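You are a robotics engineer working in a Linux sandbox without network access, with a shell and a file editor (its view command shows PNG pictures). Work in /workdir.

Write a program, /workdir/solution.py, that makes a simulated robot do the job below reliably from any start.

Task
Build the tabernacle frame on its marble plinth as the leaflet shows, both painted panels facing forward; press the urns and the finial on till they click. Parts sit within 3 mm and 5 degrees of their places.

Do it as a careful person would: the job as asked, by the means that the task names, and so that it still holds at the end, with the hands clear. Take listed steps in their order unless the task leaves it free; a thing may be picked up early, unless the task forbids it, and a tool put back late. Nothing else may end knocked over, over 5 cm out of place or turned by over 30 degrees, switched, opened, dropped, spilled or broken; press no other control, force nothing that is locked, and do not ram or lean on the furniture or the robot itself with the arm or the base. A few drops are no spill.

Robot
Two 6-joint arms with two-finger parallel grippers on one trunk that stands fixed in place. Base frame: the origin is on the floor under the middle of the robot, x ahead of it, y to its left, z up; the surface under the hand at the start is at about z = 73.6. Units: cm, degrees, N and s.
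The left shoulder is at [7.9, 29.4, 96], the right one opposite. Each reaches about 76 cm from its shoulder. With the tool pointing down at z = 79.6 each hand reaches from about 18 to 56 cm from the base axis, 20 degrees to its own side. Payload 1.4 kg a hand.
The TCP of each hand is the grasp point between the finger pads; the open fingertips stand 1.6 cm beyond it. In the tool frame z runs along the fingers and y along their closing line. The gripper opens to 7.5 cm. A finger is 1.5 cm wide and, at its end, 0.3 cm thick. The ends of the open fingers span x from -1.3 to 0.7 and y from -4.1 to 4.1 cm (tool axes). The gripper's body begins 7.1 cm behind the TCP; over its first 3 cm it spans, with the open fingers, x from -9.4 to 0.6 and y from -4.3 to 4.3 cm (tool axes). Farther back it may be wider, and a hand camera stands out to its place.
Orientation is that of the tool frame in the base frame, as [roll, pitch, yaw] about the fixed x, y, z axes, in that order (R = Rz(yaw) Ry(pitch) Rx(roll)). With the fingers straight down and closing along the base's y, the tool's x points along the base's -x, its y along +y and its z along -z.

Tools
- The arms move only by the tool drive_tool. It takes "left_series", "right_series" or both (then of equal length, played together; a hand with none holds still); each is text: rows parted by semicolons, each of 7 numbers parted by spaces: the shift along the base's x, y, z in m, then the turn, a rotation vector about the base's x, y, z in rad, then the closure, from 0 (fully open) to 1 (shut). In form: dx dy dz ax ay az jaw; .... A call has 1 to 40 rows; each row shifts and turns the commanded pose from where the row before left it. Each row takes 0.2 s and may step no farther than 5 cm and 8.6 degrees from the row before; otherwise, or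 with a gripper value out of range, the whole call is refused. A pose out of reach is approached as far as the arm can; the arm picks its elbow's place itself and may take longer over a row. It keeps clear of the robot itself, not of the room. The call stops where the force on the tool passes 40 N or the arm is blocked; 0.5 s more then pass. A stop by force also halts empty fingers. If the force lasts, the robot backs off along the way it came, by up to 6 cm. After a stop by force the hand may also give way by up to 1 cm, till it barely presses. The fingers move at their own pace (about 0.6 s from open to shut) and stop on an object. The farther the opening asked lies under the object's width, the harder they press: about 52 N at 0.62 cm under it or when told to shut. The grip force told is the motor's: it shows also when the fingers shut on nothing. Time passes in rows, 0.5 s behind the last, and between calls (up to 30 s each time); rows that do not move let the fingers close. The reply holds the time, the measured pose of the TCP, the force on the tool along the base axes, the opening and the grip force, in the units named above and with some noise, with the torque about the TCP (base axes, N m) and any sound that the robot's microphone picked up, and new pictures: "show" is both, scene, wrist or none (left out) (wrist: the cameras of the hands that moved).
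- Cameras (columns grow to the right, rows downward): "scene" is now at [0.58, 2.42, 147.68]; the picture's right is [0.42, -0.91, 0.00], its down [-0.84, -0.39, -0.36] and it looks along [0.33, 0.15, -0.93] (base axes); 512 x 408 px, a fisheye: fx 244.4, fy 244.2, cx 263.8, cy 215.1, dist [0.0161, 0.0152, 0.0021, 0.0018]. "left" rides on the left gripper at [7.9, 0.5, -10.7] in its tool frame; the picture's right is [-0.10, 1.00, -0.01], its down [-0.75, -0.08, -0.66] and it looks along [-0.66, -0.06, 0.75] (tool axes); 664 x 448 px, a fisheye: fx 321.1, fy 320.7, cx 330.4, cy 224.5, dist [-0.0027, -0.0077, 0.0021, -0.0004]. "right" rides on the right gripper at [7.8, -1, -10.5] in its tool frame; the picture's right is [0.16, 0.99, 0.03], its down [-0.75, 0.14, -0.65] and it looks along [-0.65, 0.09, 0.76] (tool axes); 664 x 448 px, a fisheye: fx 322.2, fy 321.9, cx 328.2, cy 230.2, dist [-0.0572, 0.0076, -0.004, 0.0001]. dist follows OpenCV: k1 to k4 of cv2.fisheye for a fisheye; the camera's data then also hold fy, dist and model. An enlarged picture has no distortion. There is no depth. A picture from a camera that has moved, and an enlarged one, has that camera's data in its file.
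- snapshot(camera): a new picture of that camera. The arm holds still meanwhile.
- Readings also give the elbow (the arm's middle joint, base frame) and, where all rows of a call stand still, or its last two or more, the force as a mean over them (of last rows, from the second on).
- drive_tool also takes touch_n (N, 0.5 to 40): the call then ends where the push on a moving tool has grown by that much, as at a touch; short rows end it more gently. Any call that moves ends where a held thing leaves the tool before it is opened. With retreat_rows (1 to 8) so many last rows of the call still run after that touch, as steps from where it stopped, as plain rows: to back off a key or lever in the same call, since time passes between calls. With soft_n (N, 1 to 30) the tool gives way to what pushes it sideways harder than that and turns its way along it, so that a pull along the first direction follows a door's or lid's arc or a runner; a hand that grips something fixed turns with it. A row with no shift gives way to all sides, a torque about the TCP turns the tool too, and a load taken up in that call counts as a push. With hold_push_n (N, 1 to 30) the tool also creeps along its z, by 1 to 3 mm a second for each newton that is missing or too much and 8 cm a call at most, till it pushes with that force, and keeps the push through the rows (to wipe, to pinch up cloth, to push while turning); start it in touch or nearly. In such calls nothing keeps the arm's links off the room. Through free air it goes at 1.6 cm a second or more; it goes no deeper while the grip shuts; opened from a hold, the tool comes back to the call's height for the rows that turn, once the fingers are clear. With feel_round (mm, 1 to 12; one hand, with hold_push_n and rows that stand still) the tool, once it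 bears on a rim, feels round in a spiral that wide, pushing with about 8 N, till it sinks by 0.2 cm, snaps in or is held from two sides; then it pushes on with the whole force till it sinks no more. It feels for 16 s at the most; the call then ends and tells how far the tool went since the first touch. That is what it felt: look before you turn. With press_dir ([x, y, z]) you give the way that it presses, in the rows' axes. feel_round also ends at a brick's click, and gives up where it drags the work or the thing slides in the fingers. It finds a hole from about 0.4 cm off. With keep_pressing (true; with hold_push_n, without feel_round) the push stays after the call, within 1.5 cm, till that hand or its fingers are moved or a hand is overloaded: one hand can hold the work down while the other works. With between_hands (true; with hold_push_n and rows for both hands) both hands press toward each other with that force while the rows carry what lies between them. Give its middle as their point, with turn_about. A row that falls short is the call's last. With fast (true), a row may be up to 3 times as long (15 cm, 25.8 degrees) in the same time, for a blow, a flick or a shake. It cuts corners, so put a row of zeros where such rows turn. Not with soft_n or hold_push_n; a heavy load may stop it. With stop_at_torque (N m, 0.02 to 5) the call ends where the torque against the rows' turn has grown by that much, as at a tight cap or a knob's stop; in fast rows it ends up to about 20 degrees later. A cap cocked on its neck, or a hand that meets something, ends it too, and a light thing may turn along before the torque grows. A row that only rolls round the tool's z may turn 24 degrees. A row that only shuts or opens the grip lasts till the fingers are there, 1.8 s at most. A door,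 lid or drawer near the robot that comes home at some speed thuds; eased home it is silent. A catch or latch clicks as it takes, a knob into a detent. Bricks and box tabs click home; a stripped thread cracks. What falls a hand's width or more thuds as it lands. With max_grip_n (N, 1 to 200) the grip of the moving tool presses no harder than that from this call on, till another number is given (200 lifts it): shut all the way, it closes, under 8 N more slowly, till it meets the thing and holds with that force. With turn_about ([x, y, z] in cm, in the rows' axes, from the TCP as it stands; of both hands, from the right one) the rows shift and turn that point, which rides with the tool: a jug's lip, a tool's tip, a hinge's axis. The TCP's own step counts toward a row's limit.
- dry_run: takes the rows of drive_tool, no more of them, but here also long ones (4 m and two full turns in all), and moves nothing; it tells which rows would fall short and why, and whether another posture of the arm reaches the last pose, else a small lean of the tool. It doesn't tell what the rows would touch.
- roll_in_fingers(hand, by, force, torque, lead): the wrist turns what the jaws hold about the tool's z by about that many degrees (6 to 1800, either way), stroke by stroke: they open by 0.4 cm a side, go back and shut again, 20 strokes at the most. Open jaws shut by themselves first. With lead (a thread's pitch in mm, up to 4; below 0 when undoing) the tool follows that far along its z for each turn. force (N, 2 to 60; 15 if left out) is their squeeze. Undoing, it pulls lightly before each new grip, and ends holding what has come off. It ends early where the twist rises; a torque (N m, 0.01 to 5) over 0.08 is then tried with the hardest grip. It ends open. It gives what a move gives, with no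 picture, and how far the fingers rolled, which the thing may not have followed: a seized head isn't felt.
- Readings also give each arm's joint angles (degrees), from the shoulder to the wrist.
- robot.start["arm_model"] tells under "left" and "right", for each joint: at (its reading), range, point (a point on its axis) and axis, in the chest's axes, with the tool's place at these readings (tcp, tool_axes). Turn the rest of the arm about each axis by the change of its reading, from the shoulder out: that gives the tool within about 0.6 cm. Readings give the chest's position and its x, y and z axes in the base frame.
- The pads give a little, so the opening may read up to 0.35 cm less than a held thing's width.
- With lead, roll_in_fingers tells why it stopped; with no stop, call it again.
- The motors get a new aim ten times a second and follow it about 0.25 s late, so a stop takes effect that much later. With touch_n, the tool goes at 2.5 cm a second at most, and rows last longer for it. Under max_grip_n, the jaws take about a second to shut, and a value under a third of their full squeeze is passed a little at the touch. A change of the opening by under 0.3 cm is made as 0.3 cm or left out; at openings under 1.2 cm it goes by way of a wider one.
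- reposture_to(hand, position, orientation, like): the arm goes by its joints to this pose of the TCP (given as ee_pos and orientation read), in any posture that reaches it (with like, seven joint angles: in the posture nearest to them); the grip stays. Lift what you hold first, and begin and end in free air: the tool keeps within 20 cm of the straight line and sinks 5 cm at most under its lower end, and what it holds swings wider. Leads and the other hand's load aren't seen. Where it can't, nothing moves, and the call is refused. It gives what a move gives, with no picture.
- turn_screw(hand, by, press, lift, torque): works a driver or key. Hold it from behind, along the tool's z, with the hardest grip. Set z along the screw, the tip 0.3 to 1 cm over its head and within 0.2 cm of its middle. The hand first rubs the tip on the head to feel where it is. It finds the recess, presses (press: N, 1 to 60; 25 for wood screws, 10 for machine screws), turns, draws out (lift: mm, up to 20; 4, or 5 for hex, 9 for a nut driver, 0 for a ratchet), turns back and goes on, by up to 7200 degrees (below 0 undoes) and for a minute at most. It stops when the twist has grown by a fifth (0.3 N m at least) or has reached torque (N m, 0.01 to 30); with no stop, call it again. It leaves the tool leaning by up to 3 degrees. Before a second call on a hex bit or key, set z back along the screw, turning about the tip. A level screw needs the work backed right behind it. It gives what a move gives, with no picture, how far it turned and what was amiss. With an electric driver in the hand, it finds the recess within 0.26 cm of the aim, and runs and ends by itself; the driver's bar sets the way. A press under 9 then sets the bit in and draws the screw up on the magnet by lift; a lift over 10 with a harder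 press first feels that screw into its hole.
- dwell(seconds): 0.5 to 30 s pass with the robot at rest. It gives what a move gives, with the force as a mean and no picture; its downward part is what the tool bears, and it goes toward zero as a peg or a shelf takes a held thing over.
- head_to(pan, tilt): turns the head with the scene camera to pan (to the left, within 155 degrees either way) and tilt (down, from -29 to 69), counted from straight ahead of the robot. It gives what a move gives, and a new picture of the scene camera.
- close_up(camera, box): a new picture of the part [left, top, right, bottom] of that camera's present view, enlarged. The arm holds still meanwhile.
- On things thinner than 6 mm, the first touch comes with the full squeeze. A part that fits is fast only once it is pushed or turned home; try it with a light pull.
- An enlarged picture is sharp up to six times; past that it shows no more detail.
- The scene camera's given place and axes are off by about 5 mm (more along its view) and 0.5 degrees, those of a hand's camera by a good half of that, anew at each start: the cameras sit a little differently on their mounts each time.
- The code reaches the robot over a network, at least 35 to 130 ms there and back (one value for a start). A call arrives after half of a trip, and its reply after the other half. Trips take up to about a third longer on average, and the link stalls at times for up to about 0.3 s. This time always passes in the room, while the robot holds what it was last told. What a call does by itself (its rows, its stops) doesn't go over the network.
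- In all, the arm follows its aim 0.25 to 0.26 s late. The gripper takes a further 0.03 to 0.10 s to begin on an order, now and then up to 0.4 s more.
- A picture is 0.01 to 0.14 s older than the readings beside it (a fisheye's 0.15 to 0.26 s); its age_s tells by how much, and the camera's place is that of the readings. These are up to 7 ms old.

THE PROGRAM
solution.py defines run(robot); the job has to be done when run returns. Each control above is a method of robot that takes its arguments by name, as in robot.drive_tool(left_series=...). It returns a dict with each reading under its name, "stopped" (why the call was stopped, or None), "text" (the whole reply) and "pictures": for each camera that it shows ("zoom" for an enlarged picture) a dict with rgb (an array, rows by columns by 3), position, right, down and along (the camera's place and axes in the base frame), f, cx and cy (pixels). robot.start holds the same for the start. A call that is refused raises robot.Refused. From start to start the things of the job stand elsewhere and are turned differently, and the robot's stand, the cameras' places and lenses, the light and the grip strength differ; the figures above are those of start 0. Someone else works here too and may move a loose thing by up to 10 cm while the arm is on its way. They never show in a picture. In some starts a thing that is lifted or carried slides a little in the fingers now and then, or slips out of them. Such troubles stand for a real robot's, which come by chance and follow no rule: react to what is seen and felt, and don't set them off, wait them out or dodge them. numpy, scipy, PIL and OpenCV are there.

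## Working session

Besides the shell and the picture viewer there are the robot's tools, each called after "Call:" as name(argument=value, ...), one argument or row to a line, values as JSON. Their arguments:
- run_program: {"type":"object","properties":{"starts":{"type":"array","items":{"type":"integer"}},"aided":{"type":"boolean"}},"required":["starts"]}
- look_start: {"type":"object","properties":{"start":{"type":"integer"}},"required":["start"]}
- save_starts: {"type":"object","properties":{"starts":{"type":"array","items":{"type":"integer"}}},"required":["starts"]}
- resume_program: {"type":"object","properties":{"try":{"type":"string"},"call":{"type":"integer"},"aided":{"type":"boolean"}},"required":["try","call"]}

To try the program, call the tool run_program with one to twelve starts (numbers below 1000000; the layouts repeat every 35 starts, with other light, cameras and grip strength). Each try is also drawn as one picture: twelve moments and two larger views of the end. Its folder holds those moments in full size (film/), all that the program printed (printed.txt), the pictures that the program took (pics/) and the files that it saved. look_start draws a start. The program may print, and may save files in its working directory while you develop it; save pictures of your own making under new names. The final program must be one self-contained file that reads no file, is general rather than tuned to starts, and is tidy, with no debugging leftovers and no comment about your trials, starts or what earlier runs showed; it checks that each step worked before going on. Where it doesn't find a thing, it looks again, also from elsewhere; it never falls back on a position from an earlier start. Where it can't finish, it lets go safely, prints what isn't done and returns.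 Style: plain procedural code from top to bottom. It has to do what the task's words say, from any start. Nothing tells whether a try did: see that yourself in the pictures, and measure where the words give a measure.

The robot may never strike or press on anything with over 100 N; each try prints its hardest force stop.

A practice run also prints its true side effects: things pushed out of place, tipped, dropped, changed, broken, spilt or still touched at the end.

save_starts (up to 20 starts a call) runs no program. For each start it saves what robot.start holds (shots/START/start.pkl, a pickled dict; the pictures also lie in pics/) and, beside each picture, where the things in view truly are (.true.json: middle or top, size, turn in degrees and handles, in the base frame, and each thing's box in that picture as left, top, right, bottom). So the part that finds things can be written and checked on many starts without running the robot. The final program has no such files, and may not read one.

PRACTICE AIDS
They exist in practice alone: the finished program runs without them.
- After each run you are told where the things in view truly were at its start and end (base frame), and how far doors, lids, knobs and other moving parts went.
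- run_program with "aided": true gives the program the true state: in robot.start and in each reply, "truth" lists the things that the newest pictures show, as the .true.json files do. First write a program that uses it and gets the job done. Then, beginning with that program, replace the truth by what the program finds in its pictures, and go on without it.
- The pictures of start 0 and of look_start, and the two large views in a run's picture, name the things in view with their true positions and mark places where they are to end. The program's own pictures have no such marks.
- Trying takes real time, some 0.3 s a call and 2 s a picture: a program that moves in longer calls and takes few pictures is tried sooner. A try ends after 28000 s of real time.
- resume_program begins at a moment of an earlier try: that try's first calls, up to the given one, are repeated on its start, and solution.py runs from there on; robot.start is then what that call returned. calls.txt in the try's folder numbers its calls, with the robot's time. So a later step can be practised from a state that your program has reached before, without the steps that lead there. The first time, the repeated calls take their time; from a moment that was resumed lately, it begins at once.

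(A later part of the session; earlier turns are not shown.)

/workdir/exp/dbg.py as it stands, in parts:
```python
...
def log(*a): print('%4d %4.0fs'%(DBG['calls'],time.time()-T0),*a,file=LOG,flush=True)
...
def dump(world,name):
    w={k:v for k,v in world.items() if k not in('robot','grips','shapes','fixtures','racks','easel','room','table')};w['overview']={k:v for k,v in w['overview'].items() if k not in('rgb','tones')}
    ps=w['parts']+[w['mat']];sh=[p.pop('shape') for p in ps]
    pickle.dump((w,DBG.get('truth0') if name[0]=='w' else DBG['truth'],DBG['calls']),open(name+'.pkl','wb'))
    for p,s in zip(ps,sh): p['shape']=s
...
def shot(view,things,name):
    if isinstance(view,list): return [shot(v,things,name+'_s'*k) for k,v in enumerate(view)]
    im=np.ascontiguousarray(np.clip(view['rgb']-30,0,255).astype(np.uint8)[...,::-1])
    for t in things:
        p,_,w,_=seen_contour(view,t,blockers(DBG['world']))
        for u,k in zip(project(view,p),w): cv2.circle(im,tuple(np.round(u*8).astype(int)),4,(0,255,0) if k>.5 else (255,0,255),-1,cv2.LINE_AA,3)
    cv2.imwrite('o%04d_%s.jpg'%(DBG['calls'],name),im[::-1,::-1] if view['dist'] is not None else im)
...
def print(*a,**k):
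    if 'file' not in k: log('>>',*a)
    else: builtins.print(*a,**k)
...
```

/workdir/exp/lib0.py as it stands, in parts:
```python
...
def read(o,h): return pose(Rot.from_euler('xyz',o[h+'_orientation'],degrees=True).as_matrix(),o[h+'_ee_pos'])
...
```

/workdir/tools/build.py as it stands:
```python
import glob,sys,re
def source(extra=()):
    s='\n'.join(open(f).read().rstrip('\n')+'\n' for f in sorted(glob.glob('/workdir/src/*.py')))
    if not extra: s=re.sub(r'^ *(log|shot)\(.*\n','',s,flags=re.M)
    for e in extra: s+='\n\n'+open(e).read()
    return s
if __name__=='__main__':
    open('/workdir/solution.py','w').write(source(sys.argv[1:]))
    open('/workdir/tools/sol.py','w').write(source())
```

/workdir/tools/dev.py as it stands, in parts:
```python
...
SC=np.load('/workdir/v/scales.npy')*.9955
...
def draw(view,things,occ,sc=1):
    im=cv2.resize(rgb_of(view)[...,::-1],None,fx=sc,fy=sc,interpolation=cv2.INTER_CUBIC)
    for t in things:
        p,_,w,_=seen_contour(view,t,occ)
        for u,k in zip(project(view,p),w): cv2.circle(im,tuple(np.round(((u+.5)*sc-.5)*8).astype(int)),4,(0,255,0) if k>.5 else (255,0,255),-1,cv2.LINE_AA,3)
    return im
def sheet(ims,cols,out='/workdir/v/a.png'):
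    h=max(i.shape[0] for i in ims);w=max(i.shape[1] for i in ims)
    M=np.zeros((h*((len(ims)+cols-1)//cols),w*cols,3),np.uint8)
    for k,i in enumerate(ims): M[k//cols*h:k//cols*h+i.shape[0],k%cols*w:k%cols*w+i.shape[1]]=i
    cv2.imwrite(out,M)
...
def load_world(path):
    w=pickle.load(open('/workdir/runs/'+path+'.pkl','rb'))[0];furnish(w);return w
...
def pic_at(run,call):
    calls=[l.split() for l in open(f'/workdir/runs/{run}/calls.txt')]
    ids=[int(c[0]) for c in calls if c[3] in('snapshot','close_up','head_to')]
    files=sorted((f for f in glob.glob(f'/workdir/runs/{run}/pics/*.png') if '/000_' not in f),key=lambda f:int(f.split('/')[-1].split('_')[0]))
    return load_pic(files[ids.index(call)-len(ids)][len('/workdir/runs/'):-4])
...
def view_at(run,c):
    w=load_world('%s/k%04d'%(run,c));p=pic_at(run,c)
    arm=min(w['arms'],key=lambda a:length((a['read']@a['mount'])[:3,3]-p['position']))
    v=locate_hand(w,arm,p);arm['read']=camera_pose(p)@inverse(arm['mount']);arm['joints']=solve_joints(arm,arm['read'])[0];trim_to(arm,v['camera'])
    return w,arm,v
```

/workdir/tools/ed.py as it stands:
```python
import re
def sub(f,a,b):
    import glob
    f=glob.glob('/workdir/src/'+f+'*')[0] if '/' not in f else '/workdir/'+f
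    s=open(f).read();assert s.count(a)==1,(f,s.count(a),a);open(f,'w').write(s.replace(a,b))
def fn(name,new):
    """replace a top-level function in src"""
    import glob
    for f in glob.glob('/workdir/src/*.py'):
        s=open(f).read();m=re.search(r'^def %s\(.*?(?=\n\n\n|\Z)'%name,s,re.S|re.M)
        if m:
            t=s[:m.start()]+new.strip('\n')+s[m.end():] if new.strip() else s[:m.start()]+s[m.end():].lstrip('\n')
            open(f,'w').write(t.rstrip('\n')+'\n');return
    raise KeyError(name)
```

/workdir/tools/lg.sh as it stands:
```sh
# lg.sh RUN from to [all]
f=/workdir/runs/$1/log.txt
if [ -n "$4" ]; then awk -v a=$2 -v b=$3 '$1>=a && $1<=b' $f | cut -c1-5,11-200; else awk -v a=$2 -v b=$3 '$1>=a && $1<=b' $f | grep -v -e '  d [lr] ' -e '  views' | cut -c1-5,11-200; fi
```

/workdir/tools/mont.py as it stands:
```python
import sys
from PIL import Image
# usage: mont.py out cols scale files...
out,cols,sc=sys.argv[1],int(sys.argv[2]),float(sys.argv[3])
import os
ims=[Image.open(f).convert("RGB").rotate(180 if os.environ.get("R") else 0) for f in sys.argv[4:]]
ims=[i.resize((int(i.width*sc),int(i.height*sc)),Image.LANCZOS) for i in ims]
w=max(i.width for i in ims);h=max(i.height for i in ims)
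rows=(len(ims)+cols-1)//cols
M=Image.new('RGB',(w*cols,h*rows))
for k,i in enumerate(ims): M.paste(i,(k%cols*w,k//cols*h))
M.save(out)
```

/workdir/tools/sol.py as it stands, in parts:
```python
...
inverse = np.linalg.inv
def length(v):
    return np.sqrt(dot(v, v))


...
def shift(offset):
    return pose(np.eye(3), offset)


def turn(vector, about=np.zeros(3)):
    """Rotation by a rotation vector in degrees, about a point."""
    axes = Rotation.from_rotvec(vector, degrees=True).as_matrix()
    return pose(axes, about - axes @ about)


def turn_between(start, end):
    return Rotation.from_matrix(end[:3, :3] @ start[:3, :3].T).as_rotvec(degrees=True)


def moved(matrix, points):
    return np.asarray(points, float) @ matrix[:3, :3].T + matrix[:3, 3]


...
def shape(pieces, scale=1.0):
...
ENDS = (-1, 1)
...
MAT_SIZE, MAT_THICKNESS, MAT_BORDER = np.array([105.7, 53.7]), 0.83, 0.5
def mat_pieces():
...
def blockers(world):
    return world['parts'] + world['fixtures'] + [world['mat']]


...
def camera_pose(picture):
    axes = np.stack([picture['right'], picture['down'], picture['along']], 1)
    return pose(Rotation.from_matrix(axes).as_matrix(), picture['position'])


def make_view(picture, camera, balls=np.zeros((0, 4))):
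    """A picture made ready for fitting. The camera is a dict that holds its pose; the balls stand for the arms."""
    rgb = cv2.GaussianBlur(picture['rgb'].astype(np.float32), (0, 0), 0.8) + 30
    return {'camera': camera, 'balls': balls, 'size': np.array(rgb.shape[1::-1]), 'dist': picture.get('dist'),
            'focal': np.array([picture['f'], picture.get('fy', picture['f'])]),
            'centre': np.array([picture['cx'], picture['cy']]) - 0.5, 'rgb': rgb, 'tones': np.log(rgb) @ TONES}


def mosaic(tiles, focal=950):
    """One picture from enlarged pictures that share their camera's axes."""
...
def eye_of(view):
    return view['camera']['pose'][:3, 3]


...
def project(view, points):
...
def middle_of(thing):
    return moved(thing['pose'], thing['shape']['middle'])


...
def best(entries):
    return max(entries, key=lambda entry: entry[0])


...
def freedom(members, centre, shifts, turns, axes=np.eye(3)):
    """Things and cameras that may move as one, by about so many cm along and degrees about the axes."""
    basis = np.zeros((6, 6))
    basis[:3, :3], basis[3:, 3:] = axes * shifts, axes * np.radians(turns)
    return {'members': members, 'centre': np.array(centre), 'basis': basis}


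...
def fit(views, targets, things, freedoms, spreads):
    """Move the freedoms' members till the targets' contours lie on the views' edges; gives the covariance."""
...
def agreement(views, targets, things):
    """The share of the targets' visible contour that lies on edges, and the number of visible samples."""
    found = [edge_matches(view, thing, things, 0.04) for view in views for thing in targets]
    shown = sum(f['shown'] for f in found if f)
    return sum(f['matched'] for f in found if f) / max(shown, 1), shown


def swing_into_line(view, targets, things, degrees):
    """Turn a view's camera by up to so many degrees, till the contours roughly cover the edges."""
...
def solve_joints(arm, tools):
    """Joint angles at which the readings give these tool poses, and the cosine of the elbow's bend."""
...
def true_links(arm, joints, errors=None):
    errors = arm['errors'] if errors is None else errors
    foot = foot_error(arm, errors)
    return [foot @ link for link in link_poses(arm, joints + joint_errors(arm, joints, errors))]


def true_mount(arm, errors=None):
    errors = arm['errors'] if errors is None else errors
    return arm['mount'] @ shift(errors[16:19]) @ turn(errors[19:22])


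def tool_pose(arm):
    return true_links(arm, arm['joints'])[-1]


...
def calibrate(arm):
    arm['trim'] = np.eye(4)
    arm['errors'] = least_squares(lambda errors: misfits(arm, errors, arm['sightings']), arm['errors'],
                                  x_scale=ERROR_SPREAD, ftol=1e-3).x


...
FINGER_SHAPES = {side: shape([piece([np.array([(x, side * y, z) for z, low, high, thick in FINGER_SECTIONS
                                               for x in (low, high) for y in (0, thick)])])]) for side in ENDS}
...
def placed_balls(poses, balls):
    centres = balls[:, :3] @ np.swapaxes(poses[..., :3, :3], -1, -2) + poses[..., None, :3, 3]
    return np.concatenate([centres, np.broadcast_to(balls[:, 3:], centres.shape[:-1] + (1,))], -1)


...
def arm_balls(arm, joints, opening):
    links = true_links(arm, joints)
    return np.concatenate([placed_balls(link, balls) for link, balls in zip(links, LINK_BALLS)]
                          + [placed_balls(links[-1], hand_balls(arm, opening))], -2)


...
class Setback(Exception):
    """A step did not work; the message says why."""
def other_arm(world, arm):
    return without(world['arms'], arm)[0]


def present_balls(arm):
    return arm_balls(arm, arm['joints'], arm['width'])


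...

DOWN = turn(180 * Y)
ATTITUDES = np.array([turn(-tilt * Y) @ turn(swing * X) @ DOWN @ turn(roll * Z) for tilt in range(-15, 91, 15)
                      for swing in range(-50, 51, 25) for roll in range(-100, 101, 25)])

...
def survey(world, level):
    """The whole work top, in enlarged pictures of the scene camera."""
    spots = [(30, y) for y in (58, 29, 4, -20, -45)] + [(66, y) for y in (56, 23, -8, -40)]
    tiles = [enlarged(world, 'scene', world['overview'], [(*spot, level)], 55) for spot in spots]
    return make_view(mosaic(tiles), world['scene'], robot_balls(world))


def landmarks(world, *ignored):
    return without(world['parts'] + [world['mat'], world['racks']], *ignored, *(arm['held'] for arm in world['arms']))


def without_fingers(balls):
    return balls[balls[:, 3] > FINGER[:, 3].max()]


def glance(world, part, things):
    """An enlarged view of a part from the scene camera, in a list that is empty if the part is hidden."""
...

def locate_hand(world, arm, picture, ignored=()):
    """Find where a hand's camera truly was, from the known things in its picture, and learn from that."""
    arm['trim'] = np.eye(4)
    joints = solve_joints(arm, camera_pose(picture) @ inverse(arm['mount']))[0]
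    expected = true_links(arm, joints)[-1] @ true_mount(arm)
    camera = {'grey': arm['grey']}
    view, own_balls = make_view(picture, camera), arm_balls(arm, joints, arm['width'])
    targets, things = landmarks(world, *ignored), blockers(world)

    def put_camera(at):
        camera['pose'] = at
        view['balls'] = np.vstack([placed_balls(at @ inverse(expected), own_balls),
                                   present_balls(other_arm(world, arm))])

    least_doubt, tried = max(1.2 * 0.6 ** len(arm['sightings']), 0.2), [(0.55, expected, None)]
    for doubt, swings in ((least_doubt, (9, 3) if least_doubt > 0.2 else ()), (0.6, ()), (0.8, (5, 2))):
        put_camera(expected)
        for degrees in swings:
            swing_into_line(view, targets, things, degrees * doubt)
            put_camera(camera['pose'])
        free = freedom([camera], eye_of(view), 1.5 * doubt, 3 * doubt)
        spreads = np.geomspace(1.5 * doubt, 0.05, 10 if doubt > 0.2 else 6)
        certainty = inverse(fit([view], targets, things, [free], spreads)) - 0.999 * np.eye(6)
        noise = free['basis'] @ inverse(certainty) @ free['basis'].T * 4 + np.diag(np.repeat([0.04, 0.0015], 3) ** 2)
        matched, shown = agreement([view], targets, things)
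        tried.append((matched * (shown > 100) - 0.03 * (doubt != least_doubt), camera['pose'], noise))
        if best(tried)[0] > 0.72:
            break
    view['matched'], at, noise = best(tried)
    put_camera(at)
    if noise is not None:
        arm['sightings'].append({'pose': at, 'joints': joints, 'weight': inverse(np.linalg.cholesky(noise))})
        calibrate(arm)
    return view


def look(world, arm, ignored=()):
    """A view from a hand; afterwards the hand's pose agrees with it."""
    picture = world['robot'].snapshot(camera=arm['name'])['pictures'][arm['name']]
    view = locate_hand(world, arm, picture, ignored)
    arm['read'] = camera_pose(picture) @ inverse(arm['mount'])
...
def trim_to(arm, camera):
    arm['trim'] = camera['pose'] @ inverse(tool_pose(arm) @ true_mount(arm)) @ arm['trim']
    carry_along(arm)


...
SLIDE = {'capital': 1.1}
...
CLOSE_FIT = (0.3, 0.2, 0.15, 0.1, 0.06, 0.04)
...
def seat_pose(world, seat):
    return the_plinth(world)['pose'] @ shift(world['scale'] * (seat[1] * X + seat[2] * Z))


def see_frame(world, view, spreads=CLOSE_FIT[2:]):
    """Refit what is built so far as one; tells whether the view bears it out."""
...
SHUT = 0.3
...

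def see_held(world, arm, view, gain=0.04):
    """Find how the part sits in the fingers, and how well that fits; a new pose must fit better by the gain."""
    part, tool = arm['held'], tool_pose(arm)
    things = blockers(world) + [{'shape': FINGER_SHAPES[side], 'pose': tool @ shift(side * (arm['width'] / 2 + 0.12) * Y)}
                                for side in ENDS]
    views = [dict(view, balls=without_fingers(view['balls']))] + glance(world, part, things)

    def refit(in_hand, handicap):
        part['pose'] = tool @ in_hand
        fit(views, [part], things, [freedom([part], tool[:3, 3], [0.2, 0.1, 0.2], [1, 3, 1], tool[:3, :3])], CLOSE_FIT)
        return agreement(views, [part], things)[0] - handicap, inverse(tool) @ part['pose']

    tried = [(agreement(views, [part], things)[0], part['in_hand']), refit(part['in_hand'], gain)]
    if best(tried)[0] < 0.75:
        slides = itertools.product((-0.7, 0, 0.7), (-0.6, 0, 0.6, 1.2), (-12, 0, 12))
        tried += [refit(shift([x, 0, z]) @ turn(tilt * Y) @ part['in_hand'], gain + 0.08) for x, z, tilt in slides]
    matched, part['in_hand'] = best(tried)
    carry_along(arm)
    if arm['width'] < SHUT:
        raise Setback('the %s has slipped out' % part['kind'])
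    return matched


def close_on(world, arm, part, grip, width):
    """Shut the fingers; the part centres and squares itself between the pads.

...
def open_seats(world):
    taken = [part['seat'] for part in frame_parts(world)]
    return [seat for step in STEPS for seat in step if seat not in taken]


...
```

View /workdir/v/a.png

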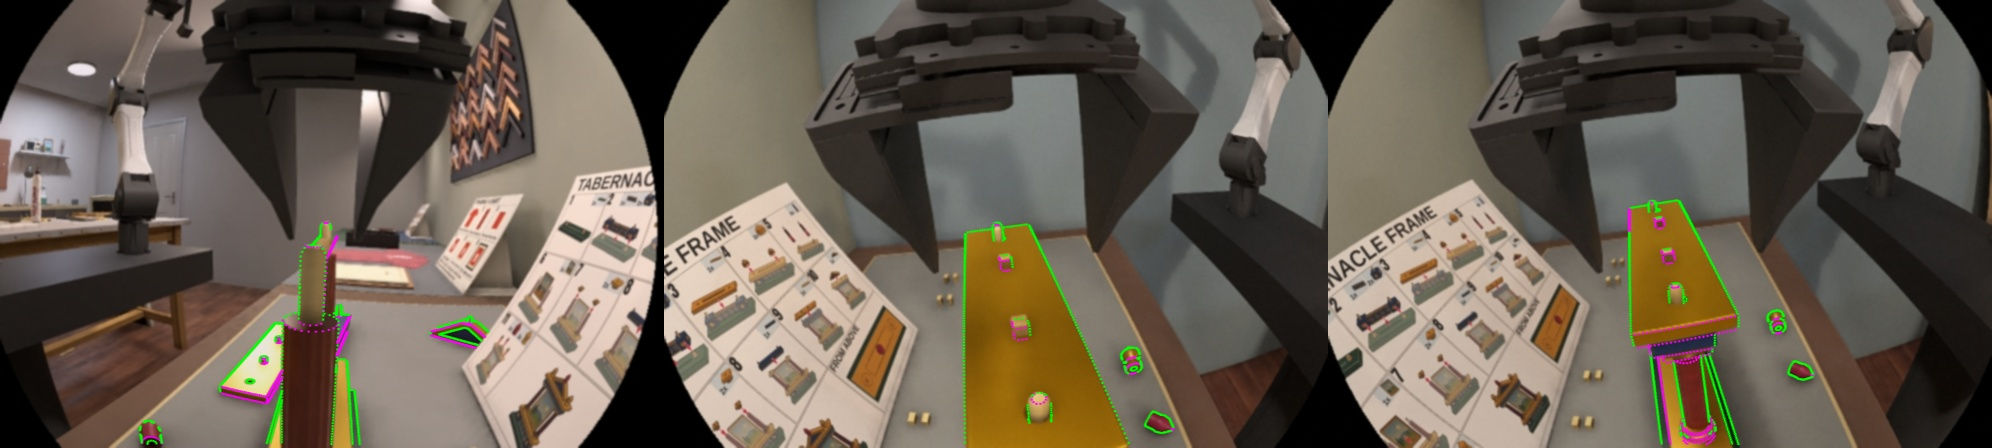

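```bash
cd /workdir/tools && cat > replay.py <<'E'
# replay.py TAG part nparts [k=v..] : redo the looks of each recorded insertion; error = where the estimate puts the part when it was truly seated
from dev import *
import sol,re
class Fake:
    def __init__(s,run): s.run=run;s.calls={int(l.split()[0]):l.split()[3] for l in open(f'/workdir/runs/{run}/calls.txt')}
    def snapshot(s,camera): return {'pictures':{camera:pic_at(s.run,s.c)}}
    def close_up(s,camera,box):
        if s.calls.get(s.c+1)!='close_up': raise KeyError
        return {'pictures':{'zoom':pic_at(s.run,s.c+1)}}
_g=sol.glance
def g(*a):
    try: return _g(*a)
    except KeyError: return []
sol.glance=g
vec=lambda t:[np.array(x.split(),float) for x in re.findall(r'\[([^\]]*)\]',t)]
def cases(pats):
    for d in sorted(sum([glob.glob('/workdir/runs/'+p+'_start*') for p in pats],[])):
        cur=None
        for l in open(d+'/log.txt'):
            t=l[11:].strip()
            if t.startswith('=='): cur=dict(run=d.split('/')[-1],kind=t.split()[1],looks=[],low=None)
            elif not cur: continue
            elif t.startswith('look'): c=int(l[:4])
            elif t.startswith('held'): cur['looks'].append(c)
            elif t.startswith('hov'): v=vec(t);cur['hov']=v[0]+v[1]
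            elif t.startswith(('low','wig')): cur['low']=vec(t)[0]
            elif t.startswith('>>'): cur=None
            elif t.startswith('seen') and cur['low'] is not None: yield cur;cur=None
if __name__=='__main__':
  tag,i,n=sys.argv[1],int(sys.argv[2]),int(sys.argv[3])
  for kv in sys.argv[4:]: k,v=kv.split('=');setattr(sol,k,eval(v))
  out=[]
  for cs in list(cases(['029','031']))[i::n]:
    looks=cs['looks'] if len(cs['looks'])<=4 else cs['looks'][-3:]
    w=load_world('%s/k%04d'%(cs['run'],looks[0]));w['robot']=r=Fake(cs['run']);arm=[a for a in w['arms'] if a['held']][0];p=arm['held']
    for c in looks:
        r.c=c;v=sol.look(w,arm);first=c==cs['looks'][0];m=sol.see_held(w,arm,v,*([-.05] if first else []))
        if not first: sol.see_frame(w,v)
    seat=min((s for s in open_seats(w) if s[0]==p['kind']),key=lambda s:length((seat_pose(w,s)-p['pose'])[:3,3]))
    sl=SLIDE.get(p['kind'],0);rel=(p['pose']-seat_pose(w,seat))[:3,3]-sl*Z
    out.append((cs['run'],looks[-1],p['kind'],cs['low'],cs['low']+rel-cs['hov']-(seat[3]*w['scale']-sl+.45)*Z,m))
  pickle.dump(out,open(f'/tmp/rp_{tag}_{i}.pkl','wb'))
E
cat > rp.sh <<'E'
cd /workdir/tools; export OMP_NUM_THREADS=1 OPENBLAS_NUM_THREADS=1; t=$1; shift; python replay.py $t 0 2 "$@" & sleep 4; python replay.py $t 1 2 "$@"; wait
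python - <<F
import pickle,numpy as np
np.set_printoptions(precision=3,suppress=True)
o=sum([pickle.load(open(f'/tmp/rp_${t}_{i}.pkl','rb')) for i in(0,1)],[])
for n,k in(('logged',3),('$t',4)):
    e=np.array([r[k] for r in o]);z=np.array([r[k][2] for r in o if r[2] not in('capital','urn','finial')]);l=np.hypot(*(e[:,:2]-np.median(e[:,:2],0)).T)
    print(n,len(o),'med',np.median(e[:,:2],0),'lat',np.percentile(l,[50,80,95,100]),'z',np.percentile(z,[0,5,20,50,80,95,100]))
print('m',np.percentile([r[5] for r in o],[0,5,20,50]))
F
E
python - <<'E'
from ed import *
fn('locate_hand','''def locate_hand(world, arm, picture, ignored=()):
    """Find where a hand's camera truly was, from the known things in its picture, and learn from that."""
    arm['trim'] = np.eye(4)
    joints = solve_joints(arm, camera_pose(picture) @ inverse(arm['mount']))[0]
    expected = true_links(arm, joints)[-1] @ true_mount(arm)
    camera = {'grey': arm['grey']}
    view, own_balls = make_view(picture, camera), arm_balls(arm, joints, arm['width'])
    targets, things = landmarks(world, *ignored), blockers(world)

    def put_camera(at):
        camera['pose'] = at
        view['balls'] = np.vstack([placed_balls(at @ inverse(expected), own_balls),
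                                   present_balls(other_arm(world, arm))])

    least_doubt, tried = max(1.2 * 0.6 ** len(arm['sightings']), 0.2), [(0.55, expected, np.eye(6))]
    for doubt, swings in ((least_doubt, (9, 3) if least_doubt > 0.2 else ()), (0.6, ()), (0.8, (5, 2))):
        put_camera(expected)
        for degrees in swings:
            swing_into_line(view, targets, things, degrees * doubt)
            put_camera(camera['pose'])
        free = freedom([camera], eye_of(view), 1.5 * doubt, 3 * doubt)
        spreads = np.geomspace(1.5 * doubt, 0.05, 10 if doubt > 0.2 else 6)
        certainty = inverse(fit([view], targets, things, [free], spreads)) - 0.999 * np.eye(6)
        noise = 4 * free['basis'] @ inverse(certainty) @ free['basis'].T
        matched, shown = agreement([view], targets, things)
        tried.append((matched * (shown > 100) - 0.03 * (doubt != least_doubt), camera['pose'], noise))
        if best(tried)[0] > 0.72:
            break
    view['matched'], seen, noise = best(tried)
    model_noise = np.diag(np.repeat([0.6, 0.016], 3) * least_doubt * LOOSE) ** 2
    belief = model_noise @ inverse(model_noise + noise)
    step = belief @ np.append((seen - expected)[:3, 3], np.radians(turn_between(expected, seen)))
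    put_camera(shift(step[:3]) @ turn(np.degrees(step[3:]), expected[:3, 3]) @ expected)
    view['play'] = np.linalg.cholesky(belief @ noise)
    if seen is not expected:
        weight = inverse(np.linalg.cholesky(noise + np.diag(np.repeat([0.04, 0.0015], 3) ** 2)))
        arm['sightings'].append({'pose': seen, 'joints': joints, 'weight': weight})
        calibrate(arm)
    return view


def camera_freedom(view, *riders):
    """The play that is left in the pose of a hand's camera."""
    return {'members': [view['camera'], *riders], 'centre': eye_of(view), 'basis': view['play'] * PLAY}
''')
sub('70',"DOWN = turn(180 * Y)\n","DOWN = turn(180 * Y)\nLOOSE, PLAY = 1, 1\n")
fn('see_held','''def see_held(world, arm, view, gain=0.04):
    """Find how the part sits in the fingers, and how well that fits; a new pose must fit better by the gain."""
    part, tool, camera, mount = arm['held'], tool_pose(arm), view['camera'], true_mount(arm)
    things = blockers(world) + fingers(arm)
    views = [dict(view, balls=without_fingers(view['balls']))] + glance(world, part, things)

    def refit(in_hand, handicap):
        part['pose'], camera['pose'] = tool @ in_hand, tool @ mount
        sliding = freedom([part], tool[:3, 3], [0.2, 0.1, 0.2], [1, 3, 1], tool[:3, :3])
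        fit(views, [part], things, [camera_freedom(view, part)] + [sliding] * bool(handicap), CLOSE_FIT)
        return agreement(views, [part], things)[0] - handicap, part['pose'], camera['pose']

    tried = [refit(part['in_hand'], 0), refit(part['in_hand'], gain)]
    if best(tried)[0] < 0.75:
        slides = itertools.product((-0.7, 0, 0.7), (-0.6, 0, 0.6, 1.2), (-12, 0, 12))
        tried += [refit(shift([x, 0, z]) @ turn(tilt * Y) @ part['in_hand'], gain + 0.08) for x, z, tilt in slides]
    matched, part['pose'], camera['pose'] = best(tried)
    part['in_hand'] = mount @ inverse(camera['pose']) @ part['pose']
    trim_to(arm, camera)
    log('  views', [np.array(agreement([v], [part], things)) for v in views], np.array([t[0] for t in tried[:2]]), len(tried), (tool_pose(arm) - tool)[:3, 3])
    shot(views, world['parts'], part['kind'])
    if arm['width'] < SHUT:
        raise Setback('the %s has slipped out' % part['kind'])
    return matched
''')
sub('85','def see_held(','''def fingers(arm):
    return [{'shape': FINGER_SHAPES[side], 'pose': tool_pose(arm) @ shift(side * (arm['width'] / 2 + 0.12) * Y)}
            for side in ENDS]


def see_held(''')
E
time bash rp.sh a
```

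```text
logged 159 med [0.04 0.01] lat [0.089 0.151 0.268 0.422] z [-0.2   -0.104 -0.03   0.01   0.05   0.122  0.23 ]
a 159 med [0.04  0.003] lat [0.089 0.158 0.268 0.439] z [-0.222 -0.116 -0.037  0.     0.057  0.14   0.826]
m [0.743 0.802 0.885 0.933]
real	1m39.128s
user	3m10.134s
sys	0m1.264s
```

```bash
cd /workdir/tools && python - <<'E'
import re
s=open('replay.py').read()
s=s.replace("cur['low']=vec(t)[0]\n","cur['low']=vec(t)[0];yield from [dict(cur,looks=list(cur['looks']))]*((cur['run'],int(l[:4])) in(('031_start42',289),('031_start42',297),('031_start42',336)))\n")
open('replay.py','w').write(s)
s=open('rp.sh').read()
s=s.replace("print('m',","for r in o:\n    if np.hypot(*r[4][:2])>.3 or abs(r[4][2]-.12*(r[2] in('urn','finial')))>.22 and r[2]!='capital': print('  ',r[0],r[1],r[2],r[3],r[4].round(2))\nprint('m',")
open('rp.sh','w').write(s)
E
bash rp.sh a; bash rp.sh b LOOSE=0.5 PLAY=1 | grep -v logged
```

```text
logged 162 med [0.045 0.01 ] lat [0.088 0.152 0.264 0.417] z [-0.2   -0.101 -0.03   0.01   0.06   0.14   0.49 ]
a 162 med [0.042 0.004] lat [0.093 0.16  0.276 0.437] z [-0.222 -0.116 -0.037  0.003  0.061  0.149  0.826]
   029_start2 585 cornice [-0.01 -0.09 -0.2 ] [-0.12 -0.09 -0.22]
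   029_start2 725 urn [0.16 0.29 0.21] [0.21 0.38 0.25]
   031_start13 511 cornice [ 0.23  0.01 -0.07] [ 0.23 -0.32 -0.12]
   031_start42 183 sill [ 0.07 -0.31  0.1 ] [-0.08 -0.05  0.24]
   031_start42 285 column [0.13 0.11 0.42] [0.22 0.16 0.24]
   031_start42 790 urn [ 0.41 -0.04  0.14] [0.48 0.05 0.19]
   031_start8 670 cornice [ 0.19 -0.26  0.01] [ 0.11 -0.32 -0.  ]
   029_start6 760 urn [0.14 0.25 0.19] [0.16 0.26 0.19]
   031_start10 149 sill [0.19 0.03 0.02] [-0.32 -0.04  0.44]
   031_start10 753 urn [ 0.46 -0.03  0.22] [0.42 0.   0.2 ]
   031_start42 293 column [0.08 0.2  0.49] [0.33 0.1  0.06]
   031_start8 489 frieze [ 0.28 -0.11  0.23] [-0.06 -0.11  0.83]
m [0.743 0.803 0.887 0.933]
b 162 med [ 0.042 -0.   ] lat [0.093 0.164 0.259 0.424] z [-0.214 -0.111 -0.045  0.     0.055  0.13   0.889]
   029_start2 725 urn [0.16 0.29 0.21] [0.2  0.38 0.25]
   031_start42 183 sill [ 0.07 -0.31  0.1 ] [-0.08 -0.01  0.24]
   031_start42 285 column [0.13 0.11 0.42] [0.28 0.14 0.1 ]
   031_start42 790 urn [ 0.41 -0.04  0.14] [0.47 0.02 0.16]
   031_start8 670 cornice [ 0.19 -0.26  0.01] [ 0.13 -0.36 -0.  ]
   031_start10 149 sill [0.19 0.03 0.02] [ 0.1  -0.11  0.25]
   031_start10 753 urn [ 0.46 -0.03  0.22] [0.41 0.   0.19]
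   031_start42 293 column [0.08 0.2  0.49] [0.32 0.11 0.02]
   031_start8 489 frieze [ 0.28 -0.11  0.23] [-0.12 -0.12  0.89]
m [0.739 0.801 0.886 0.934]
```

```bash
cd /workdir/tools && python - <<'E'
from ed import *
sub('70',"LOOSE, PLAY = 1, 1","LOOSE, PLAY, KEEP = 1, 1, 0.01")
sub('85',"""        sliding = freedom([part], tool[:3, 3], [0.2, 0.1, 0.2], [1, 3, 1], tool[:3, :3])
        fit(views, [part], things, [camera_freedom(view, part)] + [sliding] * bool(handicap), CLOSE_FIT)""","""        sliding = freedom([part], tool[:3, 3], *np.array([[0.2, 0.1, 0.2], [1, 3, 1]]) * (1 if handicap else KEEP), tool[:3, :3])
        fit(views, [part], things, [camera_freedom(view, part), sliding], CLOSE_FIT)""")
E
bash rp.sh c LOOSE=0.7 PLAY=0.5 KEEP=0.3 | grep -v -e logged -e urn; bash rp.sh d LOOSE=0.7 PLAY=1 KEEP=0.3| grep -v -e logged -e urn;  bash rp.sh e LOOSE=0.7 PLAY=0.5 KEEP=0.01| grep -v -e logged -e urn; cd ../runs; python ../tools/mont.py /workdir/v/a.png 4 0.8 031_start8/o0490_frieze*.jpg 031_start10/o0150_sill*.jpg 031_start42/o0184_sill*.jpg 031_start10/o0610_finial*.jpg
```

```text
c 162 med [0.045 0.003] lat [0.091 0.167 0.295 0.672] z [-0.171 -0.1   -0.044  0.001  0.053  0.144  0.859]
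   031_start42 183 sill [ 0.07 -0.31  0.1 ] [-0.07  0.03  0.31]
   031_start42 285 column [0.13 0.11 0.42] [ 0.32  0.06 -0.02]
   031_start8 670 cornice [ 0.19 -0.26  0.01] [ 0.06 -0.45  0.15]
   029_start4 481 finial [0.13 0.02 0.2 ] [0.43 0.55 0.15]
   031_start10 149 sill [0.19 0.03 0.02] [ 0.08 -0.12  0.23]
   031_start11 233 column [-0.17 -0.18  0.1 ] [-0.21 -0.22  0.15]
   031_start11 294 landscape [0.23 0.02 0.03] [ 0.35  0.07 -0.02]
   031_start42 293 column [0.08 0.2  0.49] [ 0.31  0.15 -0.02]
   031_start8 489 frieze [ 0.28 -0.11  0.23] [-0.13 -0.12  0.86]
m [0.733 0.812 0.893 0.935]
d 162 med [0.042 0.006] lat [0.09  0.168 0.294 0.671] z [-0.188 -0.1   -0.046 -0.     0.063  0.144  0.866]
   031_start42 183 sill [ 0.07 -0.31  0.1 ] [-0.06  0.04  0.28]
   031_start42 285 column [0.13 0.11 0.42] [0.32 0.06 0.02]
   031_start8 670 cornice [ 0.19 -0.26  0.01] [ 0.05 -0.44  0.13]
   029_start4 481 finial [0.13 0.02 0.2 ] [0.43 0.55 0.15]
   031_start10 149 sill [0.19 0.03 0.02] [ 0.1  -0.1   0.25]
   031_start11 233 column [-0.17 -0.18  0.1 ] [-0.21 -0.22  0.15]
   031_start11 294 landscape [0.23 0.02 0.03] [ 0.34  0.07 -0.01]
   031_start42 293 column [0.08 0.2  0.49] [ 0.31  0.15 -0.01]
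   031_start8 489 frieze [ 0.28 -0.11  0.23] [-0.09 -0.11  0.87]
m [0.733 0.812 0.897 0.938]
e 162 med [0.043 0.006] lat [0.091 0.169 0.267 0.437] z [-0.17  -0.092 -0.049  0.     0.057  0.134  0.856]
   031_start42 183 sill [ 0.07 -0.31  0.1 ] [-0.06  0.04  0.23]
   031_start42 285 column [0.13 0.11 0.42] [0.31 0.11 0.03]
   031_start8 670 cornice [ 0.19 -0.26  0.01] [ 0.14 -0.36 -0.01]
   031_start10 149 sill [0.19 0.03 0.02] [ 0.09 -0.11  0.24]
   031_start42 293 column [0.08 0.2  0.49] [0.31 0.16 0.07]
   031_start8 489 frieze [ 0.28 -0.11  0.23] [-0.13 -0.12  0.86]
m [0.739 0.801 0.886 0.933]
```

View /workdir/v/a.png

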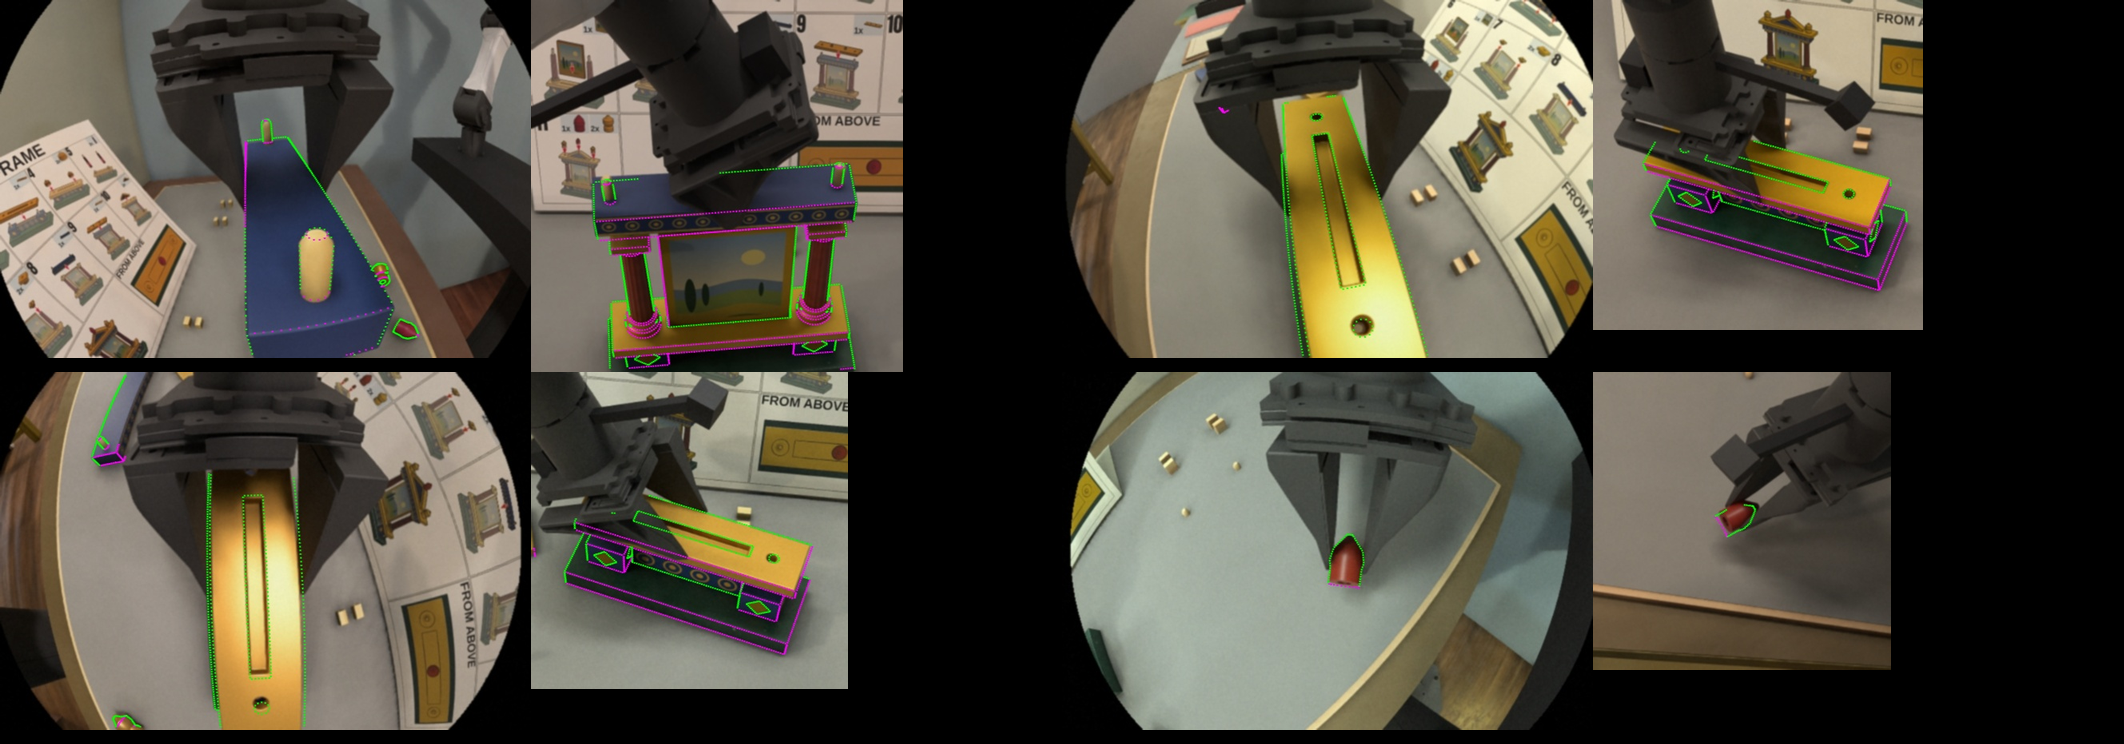

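```bash
cd /workdir/tools && cat > t1.py <<'E'
from replay import *
sol.LOOSE=.7;sol.PLAY=.5
for cs in cases(['031']):
  if (cs['run'],cs['looks'][-1]) in(('031_start8',489),('031_start10',149)):
    looks=cs['looks'];w=load_world('%s/k%04d'%(cs['run'],looks[0]));w['robot']=r=Fake(cs['run']);arm=[a for a in w['arms'] if a['held']][0];p=arm['held']
    for c in looks:
        r.c=c;n=len(arm['sightings']);e0=arm['errors'].copy();v=sol.look(w,arm);t0=tool_pose(arm);m=sol.see_held(w,arm,v,*([-.05] if c==looks[0] else []));t1=tool_pose(arm)
        tr=arm['trim'];arm['trim']=np.eye(4);tm=true_links(arm,arm['joints'],e0)[-1];arm['trim']=tr
        wo=load_world('%s/k%04d'%(cs['run'],c));ao=[a for a in wo['arms'] if a['held']][0];ao['trim']=np.eye(4)
        print(c,'m%.2f'%v['matched'],len(arm['sightings'])-n,'sd',np.sqrt((v['play']**2).sum(1))[:3],'model-read',(tm-arm['read'])[:3,3],'old',(true_links(ao,arm['joints'])[-1]-arm['read'])[:3,3],'look',(t0-tm)[:3,3],'held',(t1-t0)[:3,3],'%.2f'%m,p['in_hand'][:3,3])
        print('      ',[(t.get('kind','')[:4],)+tuple(np.round(agreement([v],[t],blockers(w)),1).tolist()) for t in landmarks(w) if agreement([v],[t],blockers(w))[1]>5])
E
python t1.py
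```

```text
131 m0.83 1 sd [0.05 0.05 0.05] model-read [-0.71  0.37 -0.82] old [-0.71  0.37 -0.82] look [-0.07  0.06  0.04] held [ 0.03 -0.02 -0.02] 0.99 [ 0.1  -0.01  1.76]
       [('plin', 1.0, 104.0), ('capi', 0.7, 70.4), ('colu', 1.0, 8.0), ('pede', 0.9, 55.2), ('apro', 0.9, 88.1), ('pede', 0.9, 136.6), ('land', 0.5, 105.6), ('base', 0.6, 87.7), ('', 0.8, 30.0), ('', 0.5, 127.7)]
134 m0.55 0 sd [0.08 0.08 0.08] model-read [-0.81  0.28 -0.84] old [-0.81  0.28 -0.84] look [-0. -0.  0.] held [0.11 0.03 0.07] 0.96 [ 0.1  -0.01  1.76]
       [('plin', 0.0, 56.0), ('', 0.4, 73.0), ('', 0.2, 97.6)]
137 m0.73 1 sd [0.06 0.06 0.06] model-read [-0.81  0.29 -0.85] old [-0.83  0.3  -0.85] look [-0.17  0.18 -0.01] held [ 0.09 -0.01  0.08] 0.92 [0.27 0.01 1.58]
       [('plin', 0.0, 54.0), ('', 0.9, 69.0), ('', 0.3, 97.6)]
140 m0.93 1 sd [0.05 0.05 0.05] model-read [-0.83  0.3  -0.85] old [-0.82  0.3  -0.85] look [-0.11  0.22 -0.02] held [ 0.06 -0.01  0.09] 0.95 [0.27 0.01 1.58]
       [('plin', 1.0, 6.0), ('', 1.0, 71.0), ('', 0.3, 97.6)]
143 m0.92 1 sd [0.06 0.05 0.05] model-read [-0.83  0.3  -0.85] old [-0.82  0.31 -0.85] look [-0.13  0.22  0.03] held [ 0.07 -0.02  0.05] 0.96 [0.27 0.01 1.58]
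       [('plin', 0.0, 52.0), ('', 0.9, 72.0), ('', 0.6, 97.6)]
146 m0.92 1 sd [0.05 0.05 0.05] model-read [-0.82  0.3  -0.84] old [-0.82  0.3  -0.85] look [-0.14  0.2  -0.02] held [ 0.06 -0.02  0.09] 0.94 [0.27 0.01 1.58]
       [('plin', 1.0, 17.0), ('', 1.0, 71.0), ('', 0.3, 97.6)]
149 m0.94 1 sd [0.06 0.05 0.05] model-read [-0.83  0.3  -0.85] old [-0.82  0.3  -0.85] look [-0.14  0.22  0.02] held [ 0.08 -0.02  0.06] 0.95 [0.27 0.01 1.58]
       [('plin', 0.0, 52.0), ('', 1.0, 70.0), ('', 0.4, 97.6)]
470 m0.71 1 sd [0.05 0.06 0.05] model-read [-0.26  0.16 -0.8 ] old [-0.26  0.16 -0.8 ] look [-0.01  0.1  -0.02] held [-0.02 -0.01 -0.01] 1.01 [0.68 0.03 1.62]
       [('sill', 1.0, 54.0), ('colu', 0.9, 10.9), ('corn', 1.0, 116.3), ('urn', 0.9, 50.7), ('base', 0.8, 20.7), ('', 0.6, 65.0), ('', 0.3, 103.5)]
473 m0.55 0 sd [0.08 0.08 0.08] model-read [-0.24  0.49 -1.31] old [-0.24  0.49 -1.31] look [ 0. -0.  0.] held [0.03 0.09 0.01] 0.96 [0.68 0.03 1.62]
       [('fini', 1.0, 58.5), ('urn', 0.7, 60.1), ('', 0.5, 101.0), ('', 0.1, 178.2)]
476 m0.56 1 sd [0.07 0.07 0.07] model-read [-0.24  0.52 -1.31] old [-0.23  0.51 -1.32] look [-0.02 -0.01 -0.12] held [0.07 0.06 0.08] 0.95 [0.68 0.03 1.62]
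       [('fini', 1.0, 58.8), ('urn', 0.7, 51.8), ('', 0.6, 95.0), ('', 0.1, 166.9)]
479 m0.71 1 sd [0.06 0.06 0.06] model-read [-0.23  0.52 -1.31] old [-0.23  0.52 -1.31] look [-0.15 -0.03 -0.21] held [0.09 0.01 0.09] 0.87 [0.67 0.09 1.52]
       [('fini', 0.5, 58.5), ('urn', 0.2, 53.8), ('', 0.6, 91.0), ('', 0.6, 166.9)]
482 m0.62 1 sd [0.06 0.06 0.07] model-read [-0.23  0.52 -1.31] old [-0.23  0.52 -1.31] look [-0.13 -0.03 -0.2 ] held [ 0.09 -0.    0.08] 0.92 [0.67 0.09 1.52]
       [('fini', 0.5, 58.5), ('urn', 0.1, 53.1), ('', 0.6, 91.0), ('', 0.6, 160.4)]
489 m0.62 1 sd [0.06 0.06 0.07] model-read [-0.24  0.52 -1.3 ] old [-0.23  0.52 -1.31] look [-0.11  0.01 -0.21] held [0.09 0.03 0.09] 0.92 [0.67 0.09 1.52]
       [('fini', 0.5, 58.8), ('urn', 0.1, 56.7), ('', 0.6, 91.0), ('', 0.5, 157.8)]
```

```bash
cd /workdir/tools && bash lg.sh 031_start8 473 499 | cut -c1-120; cat > t1.py <<'E'
from dev import *
R=[]
for d in sorted(glob.glob('/workdir/runs/031_start*'))+sorted(glob.glob('/workdir/runs/029_start*')):
    run=d.split('/')[-1];w=load_world(sorted(glob.glob(d+'/w*.pkl'))[0][14:-4]);h,tiles=pickle.load(open(d+'/survey.pkl','rb'))
    v=make_view(mosaic(tiles),w['scene']);out=[]
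    for pc in mat_pieces()[1]:
        t=dict(shape=shape([pc],w['scale']),pose=w['mat']['pose']);oc=w['parts']+[t];m0=middle_of(t)
        fit([v],[t],oc,[freedom([t],m0,[.5,.5,.001],.01)],(.25,.2,.15,.1,.07,.05));a=agreement([v],[t],oc)
        out.append((middle_of(t)-m0)@w['mat']['pose'][:3,:2] if a[0]>.7 and a[1]>8 else [np.nan]*2)
    R.append(out)
R=np.array(R);print(np.nanmedian(R,0).T);print(np.nanstd(R,0).T);print(np.isfinite(R[:,:,0]).sum(0));print(np.nanmedian(R,1).T)
w,arm,v=view_at('031_start10',149);a=draw(v,[w['racks']],blockers(w),3);px=project(v,moved(w['racks']['pose'],w['racks']['shape']['corners'][:32]))*3;l=np.maximum(px.min(0).astype(int)-20,0);h=px.max(0).astype(int)+20;ims=[a[l[1]:h[1],l[0]:h[0]][::-1,::-1]]
w,arm,v=view_at('031_start10',609);a=draw(v,[w['racks']],blockers(w),3);px=project(v,moved(w['racks']['pose'],w['racks']['shape']['corners'][32:]))*3;l=np.maximum(px.min(0).astype(int)-20,0);h=px.max(0).astype(int)+20;ims+=[a[l[1]:h[1],l[0]:h[0]][::-1,::-1]]
w,arm,v=view_at('031_start9',99);a=draw(v,[w['racks']],blockers(w),3);px=project(v,moved(w['racks']['pose'],w['racks']['shape']['corners'][:32]))*3;l=np.maximum(px.min(0).astype(int)-20,0);h=px.max(0).astype(int)+20;ims+=[a[l[1]:h[1],l[0]:h[0]][::-1,::-1]]
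sheet(ims,3)
E
python t1.py
```

```text
 473    look left [ 25.  37.  54.  68.  65. -47.] m0.67 d0.42 a0.60
 474    held frieze m0.86 [ 0.19  0.05 -0.25] [-0.43 -0.1   0.19] w 3.64
 476    look left [ 26.  36.  60.  64.  64. -46.] m0.74 d1.00 a1.33
 477    held frieze m0.68 [-0.23 -0.01  0.13] [-0.36 -0.57  0.05] w 3.64
 479    look left [ 26.  36.  59.  64.  66. -47.] m0.72 d1.09 a1.55
 480    held frieze m0.74 [0. 0. 0.] [-0.  0.  0.] w 3.64
 480      hov [ 0. -0.  0.] [-0.03 -0.15 -0.03] [-0.3  0.3 -0.1] sight -85
 482    look left [ 26.  36.  60.  64.  66. -47.] m0.73 d1.15 a1.61
 483    held frieze m0.73 [0. 0. 0.] [-0.  0.  0.] w 3.64
 483      hov [ 0. -0.  0.] [ 0.03  0.01 -0.04] [-0.2  0.3 -0.1] sight -85
 484      low 0.07 [ 0.24 -0.14  0.37] [-0.6 -0.5 -0.2] [ 5. -1.  2.]
 485      low -0.40 [ 0.35 -0.21  0.25] [-0.9 -1.  -0.2] [ 4. -1.  2.]
 486      wig      [ 0.23 -0.21  0.25] [-0.9 -1.  -0.4] [ 0. -0.  0.]
 489    look left [ 26.  36.  60.  64.  66. -47.] m0.71 d1.18 a1.63
 490    held frieze m0.75 [0. 0. 0.] [-0.  0.  0.] w 3.64
 490      hov [-0.01  0.15  0.  ] [0.07 0.03 0.07] [-0.1  0.1 -0.1] sight -85
 491      low 0.07 [0.27 0.04 0.35] [-0.3 -0.7 -0.1] [ 5. -2.  2.]
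 492      low -0.40 [ 0.44 -0.14  0.26] [-0.9 -1.4 -0.2] [ 5. -1.  2.]
 493      wig      [ 0.28 -0.11  0.23] [-0.9 -1.3 -0.4] [-2.  1. -0.]
 497    look left [ 24.  32.  60.  67.  65. -50.] m0.57 d0.72 a1.12
 497     seen [0.67 0.63 0.63 0.63] [0.15 0.1  0.28] [-1.87  0.36 -1.68]
 497  dump cornice
 497  == cornice 10 left True w5.4 tilt 30 30
 499    look left [ -3.  19. 123.  35.  59. -85.] m0.77 d0.20 a0.21
[[ 0.   -0.02  0.   -0.02  0.03  0.04  0.04  0.03  0.01  0.02]
 [-0.01 -0.01 -0.05  0.02 -0.01  0.1   0.14  0.1   0.03  0.01]]
[[0.07 0.   0.07 0.   0.04 0.03 0.05 0.02 0.02 0.05]
 [0.11 0.   0.12 0.   0.13 0.13 0.15 0.13 0.16 0.05]]
[12  1 11  1 11 10  9  6  5  7]
[[ 0.09 -0.01  0.02 -0.    0.03  0.02  0.05  0.07 -0.01  0.07 -0.04  0.  ]
 [ 0.26 -0.06 -0.01 -0.03 -0.03  0.3   0.31  0.23  0.01  0.13  0.04 -0.01]]
```

View /workdir/v/a.png

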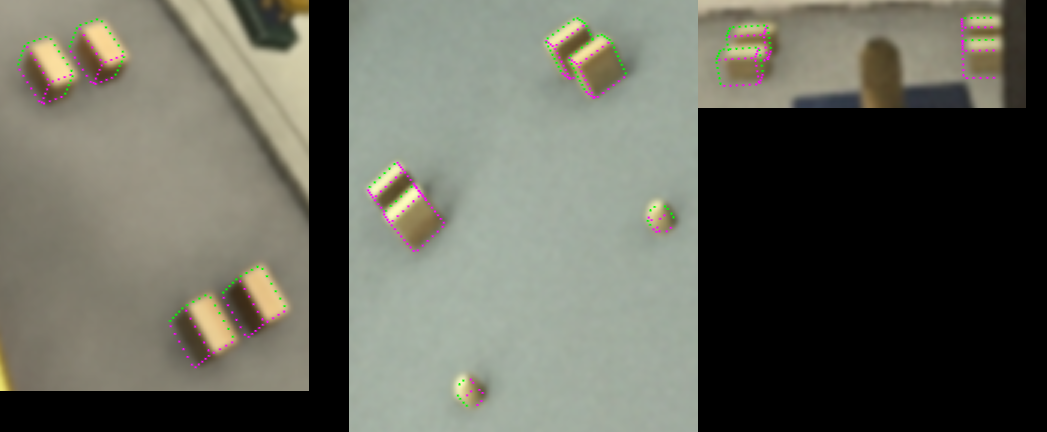

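```bash
cd /workdir/tools; cat > t1.py <<'E'
from dev import *
rows=[]
for run in ['031_start10','031_start8','031_start42','031_start11','031_start13']:
    d='/workdir/runs/'+run;w=load_world(sorted(glob.glob(d+'/w*.pkl'))[0][14:-4]);h,tiles=pickle.load(open(d+'/survey.pkl','rb'))
    v=make_view(mosaic(tiles),w['scene']);m=dict(w['mat'],shape=shape(mat_pieces()[0],w['scale']));print(run,w['scale'],SC[int(run[9:])%35],agreement([v],[w['mat']],blockers(w)),turn_between(camera_pose(tiles[0]),w['scene']['pose']))
    m['shape']['edges']=m['shape']['edges'][::2]
    im=draw(v,[m],[m],4)
    for c in [(-1,-1),(0,-1),(1,-1),(1,1),(.6,1),(-.6,1),(-1,1)]:
        u=(project(v,moved(m['pose'],[*(MAT_SIZE/2*c*w['scale']),0]))*4).astype(int);rows.append(cv2.resize(im[u[1]-60:u[1]+60,u[0]-80:u[0]+80],None,fx=1.6,fy=1.6))
sheet(rows,7)
E
python t1.py
```

```text
031_start10 0.9775766956185141 0.9739486459439353 (np.float64(0.7265475430759413), np.float64(313.4)) [ 0.62 -0.14 -0.  ]
031_start8 0.9711804012900209 0.9701960064929449 (np.float64(0.7047803617571059), np.float64(309.6)) [ 0.64 -0.14 -0.  ]
031_start42 0.9541355485221518 0.9517628098844001 (np.float64(0.7423452768729641), np.float64(307.0)) [0.34 0.41 0.  ]
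031_start11 0.9807617612200973 0.97788003050461 (np.float64(0.9343401181877873), np.float64(304.6)) [-0.09  0.29  0.01]
031_start13 0.9578182069311506 0.9574714522883692 (np.float64(0.9283449587824983), np.float64(315.4)) [0.11 0.59 0.  ]
```

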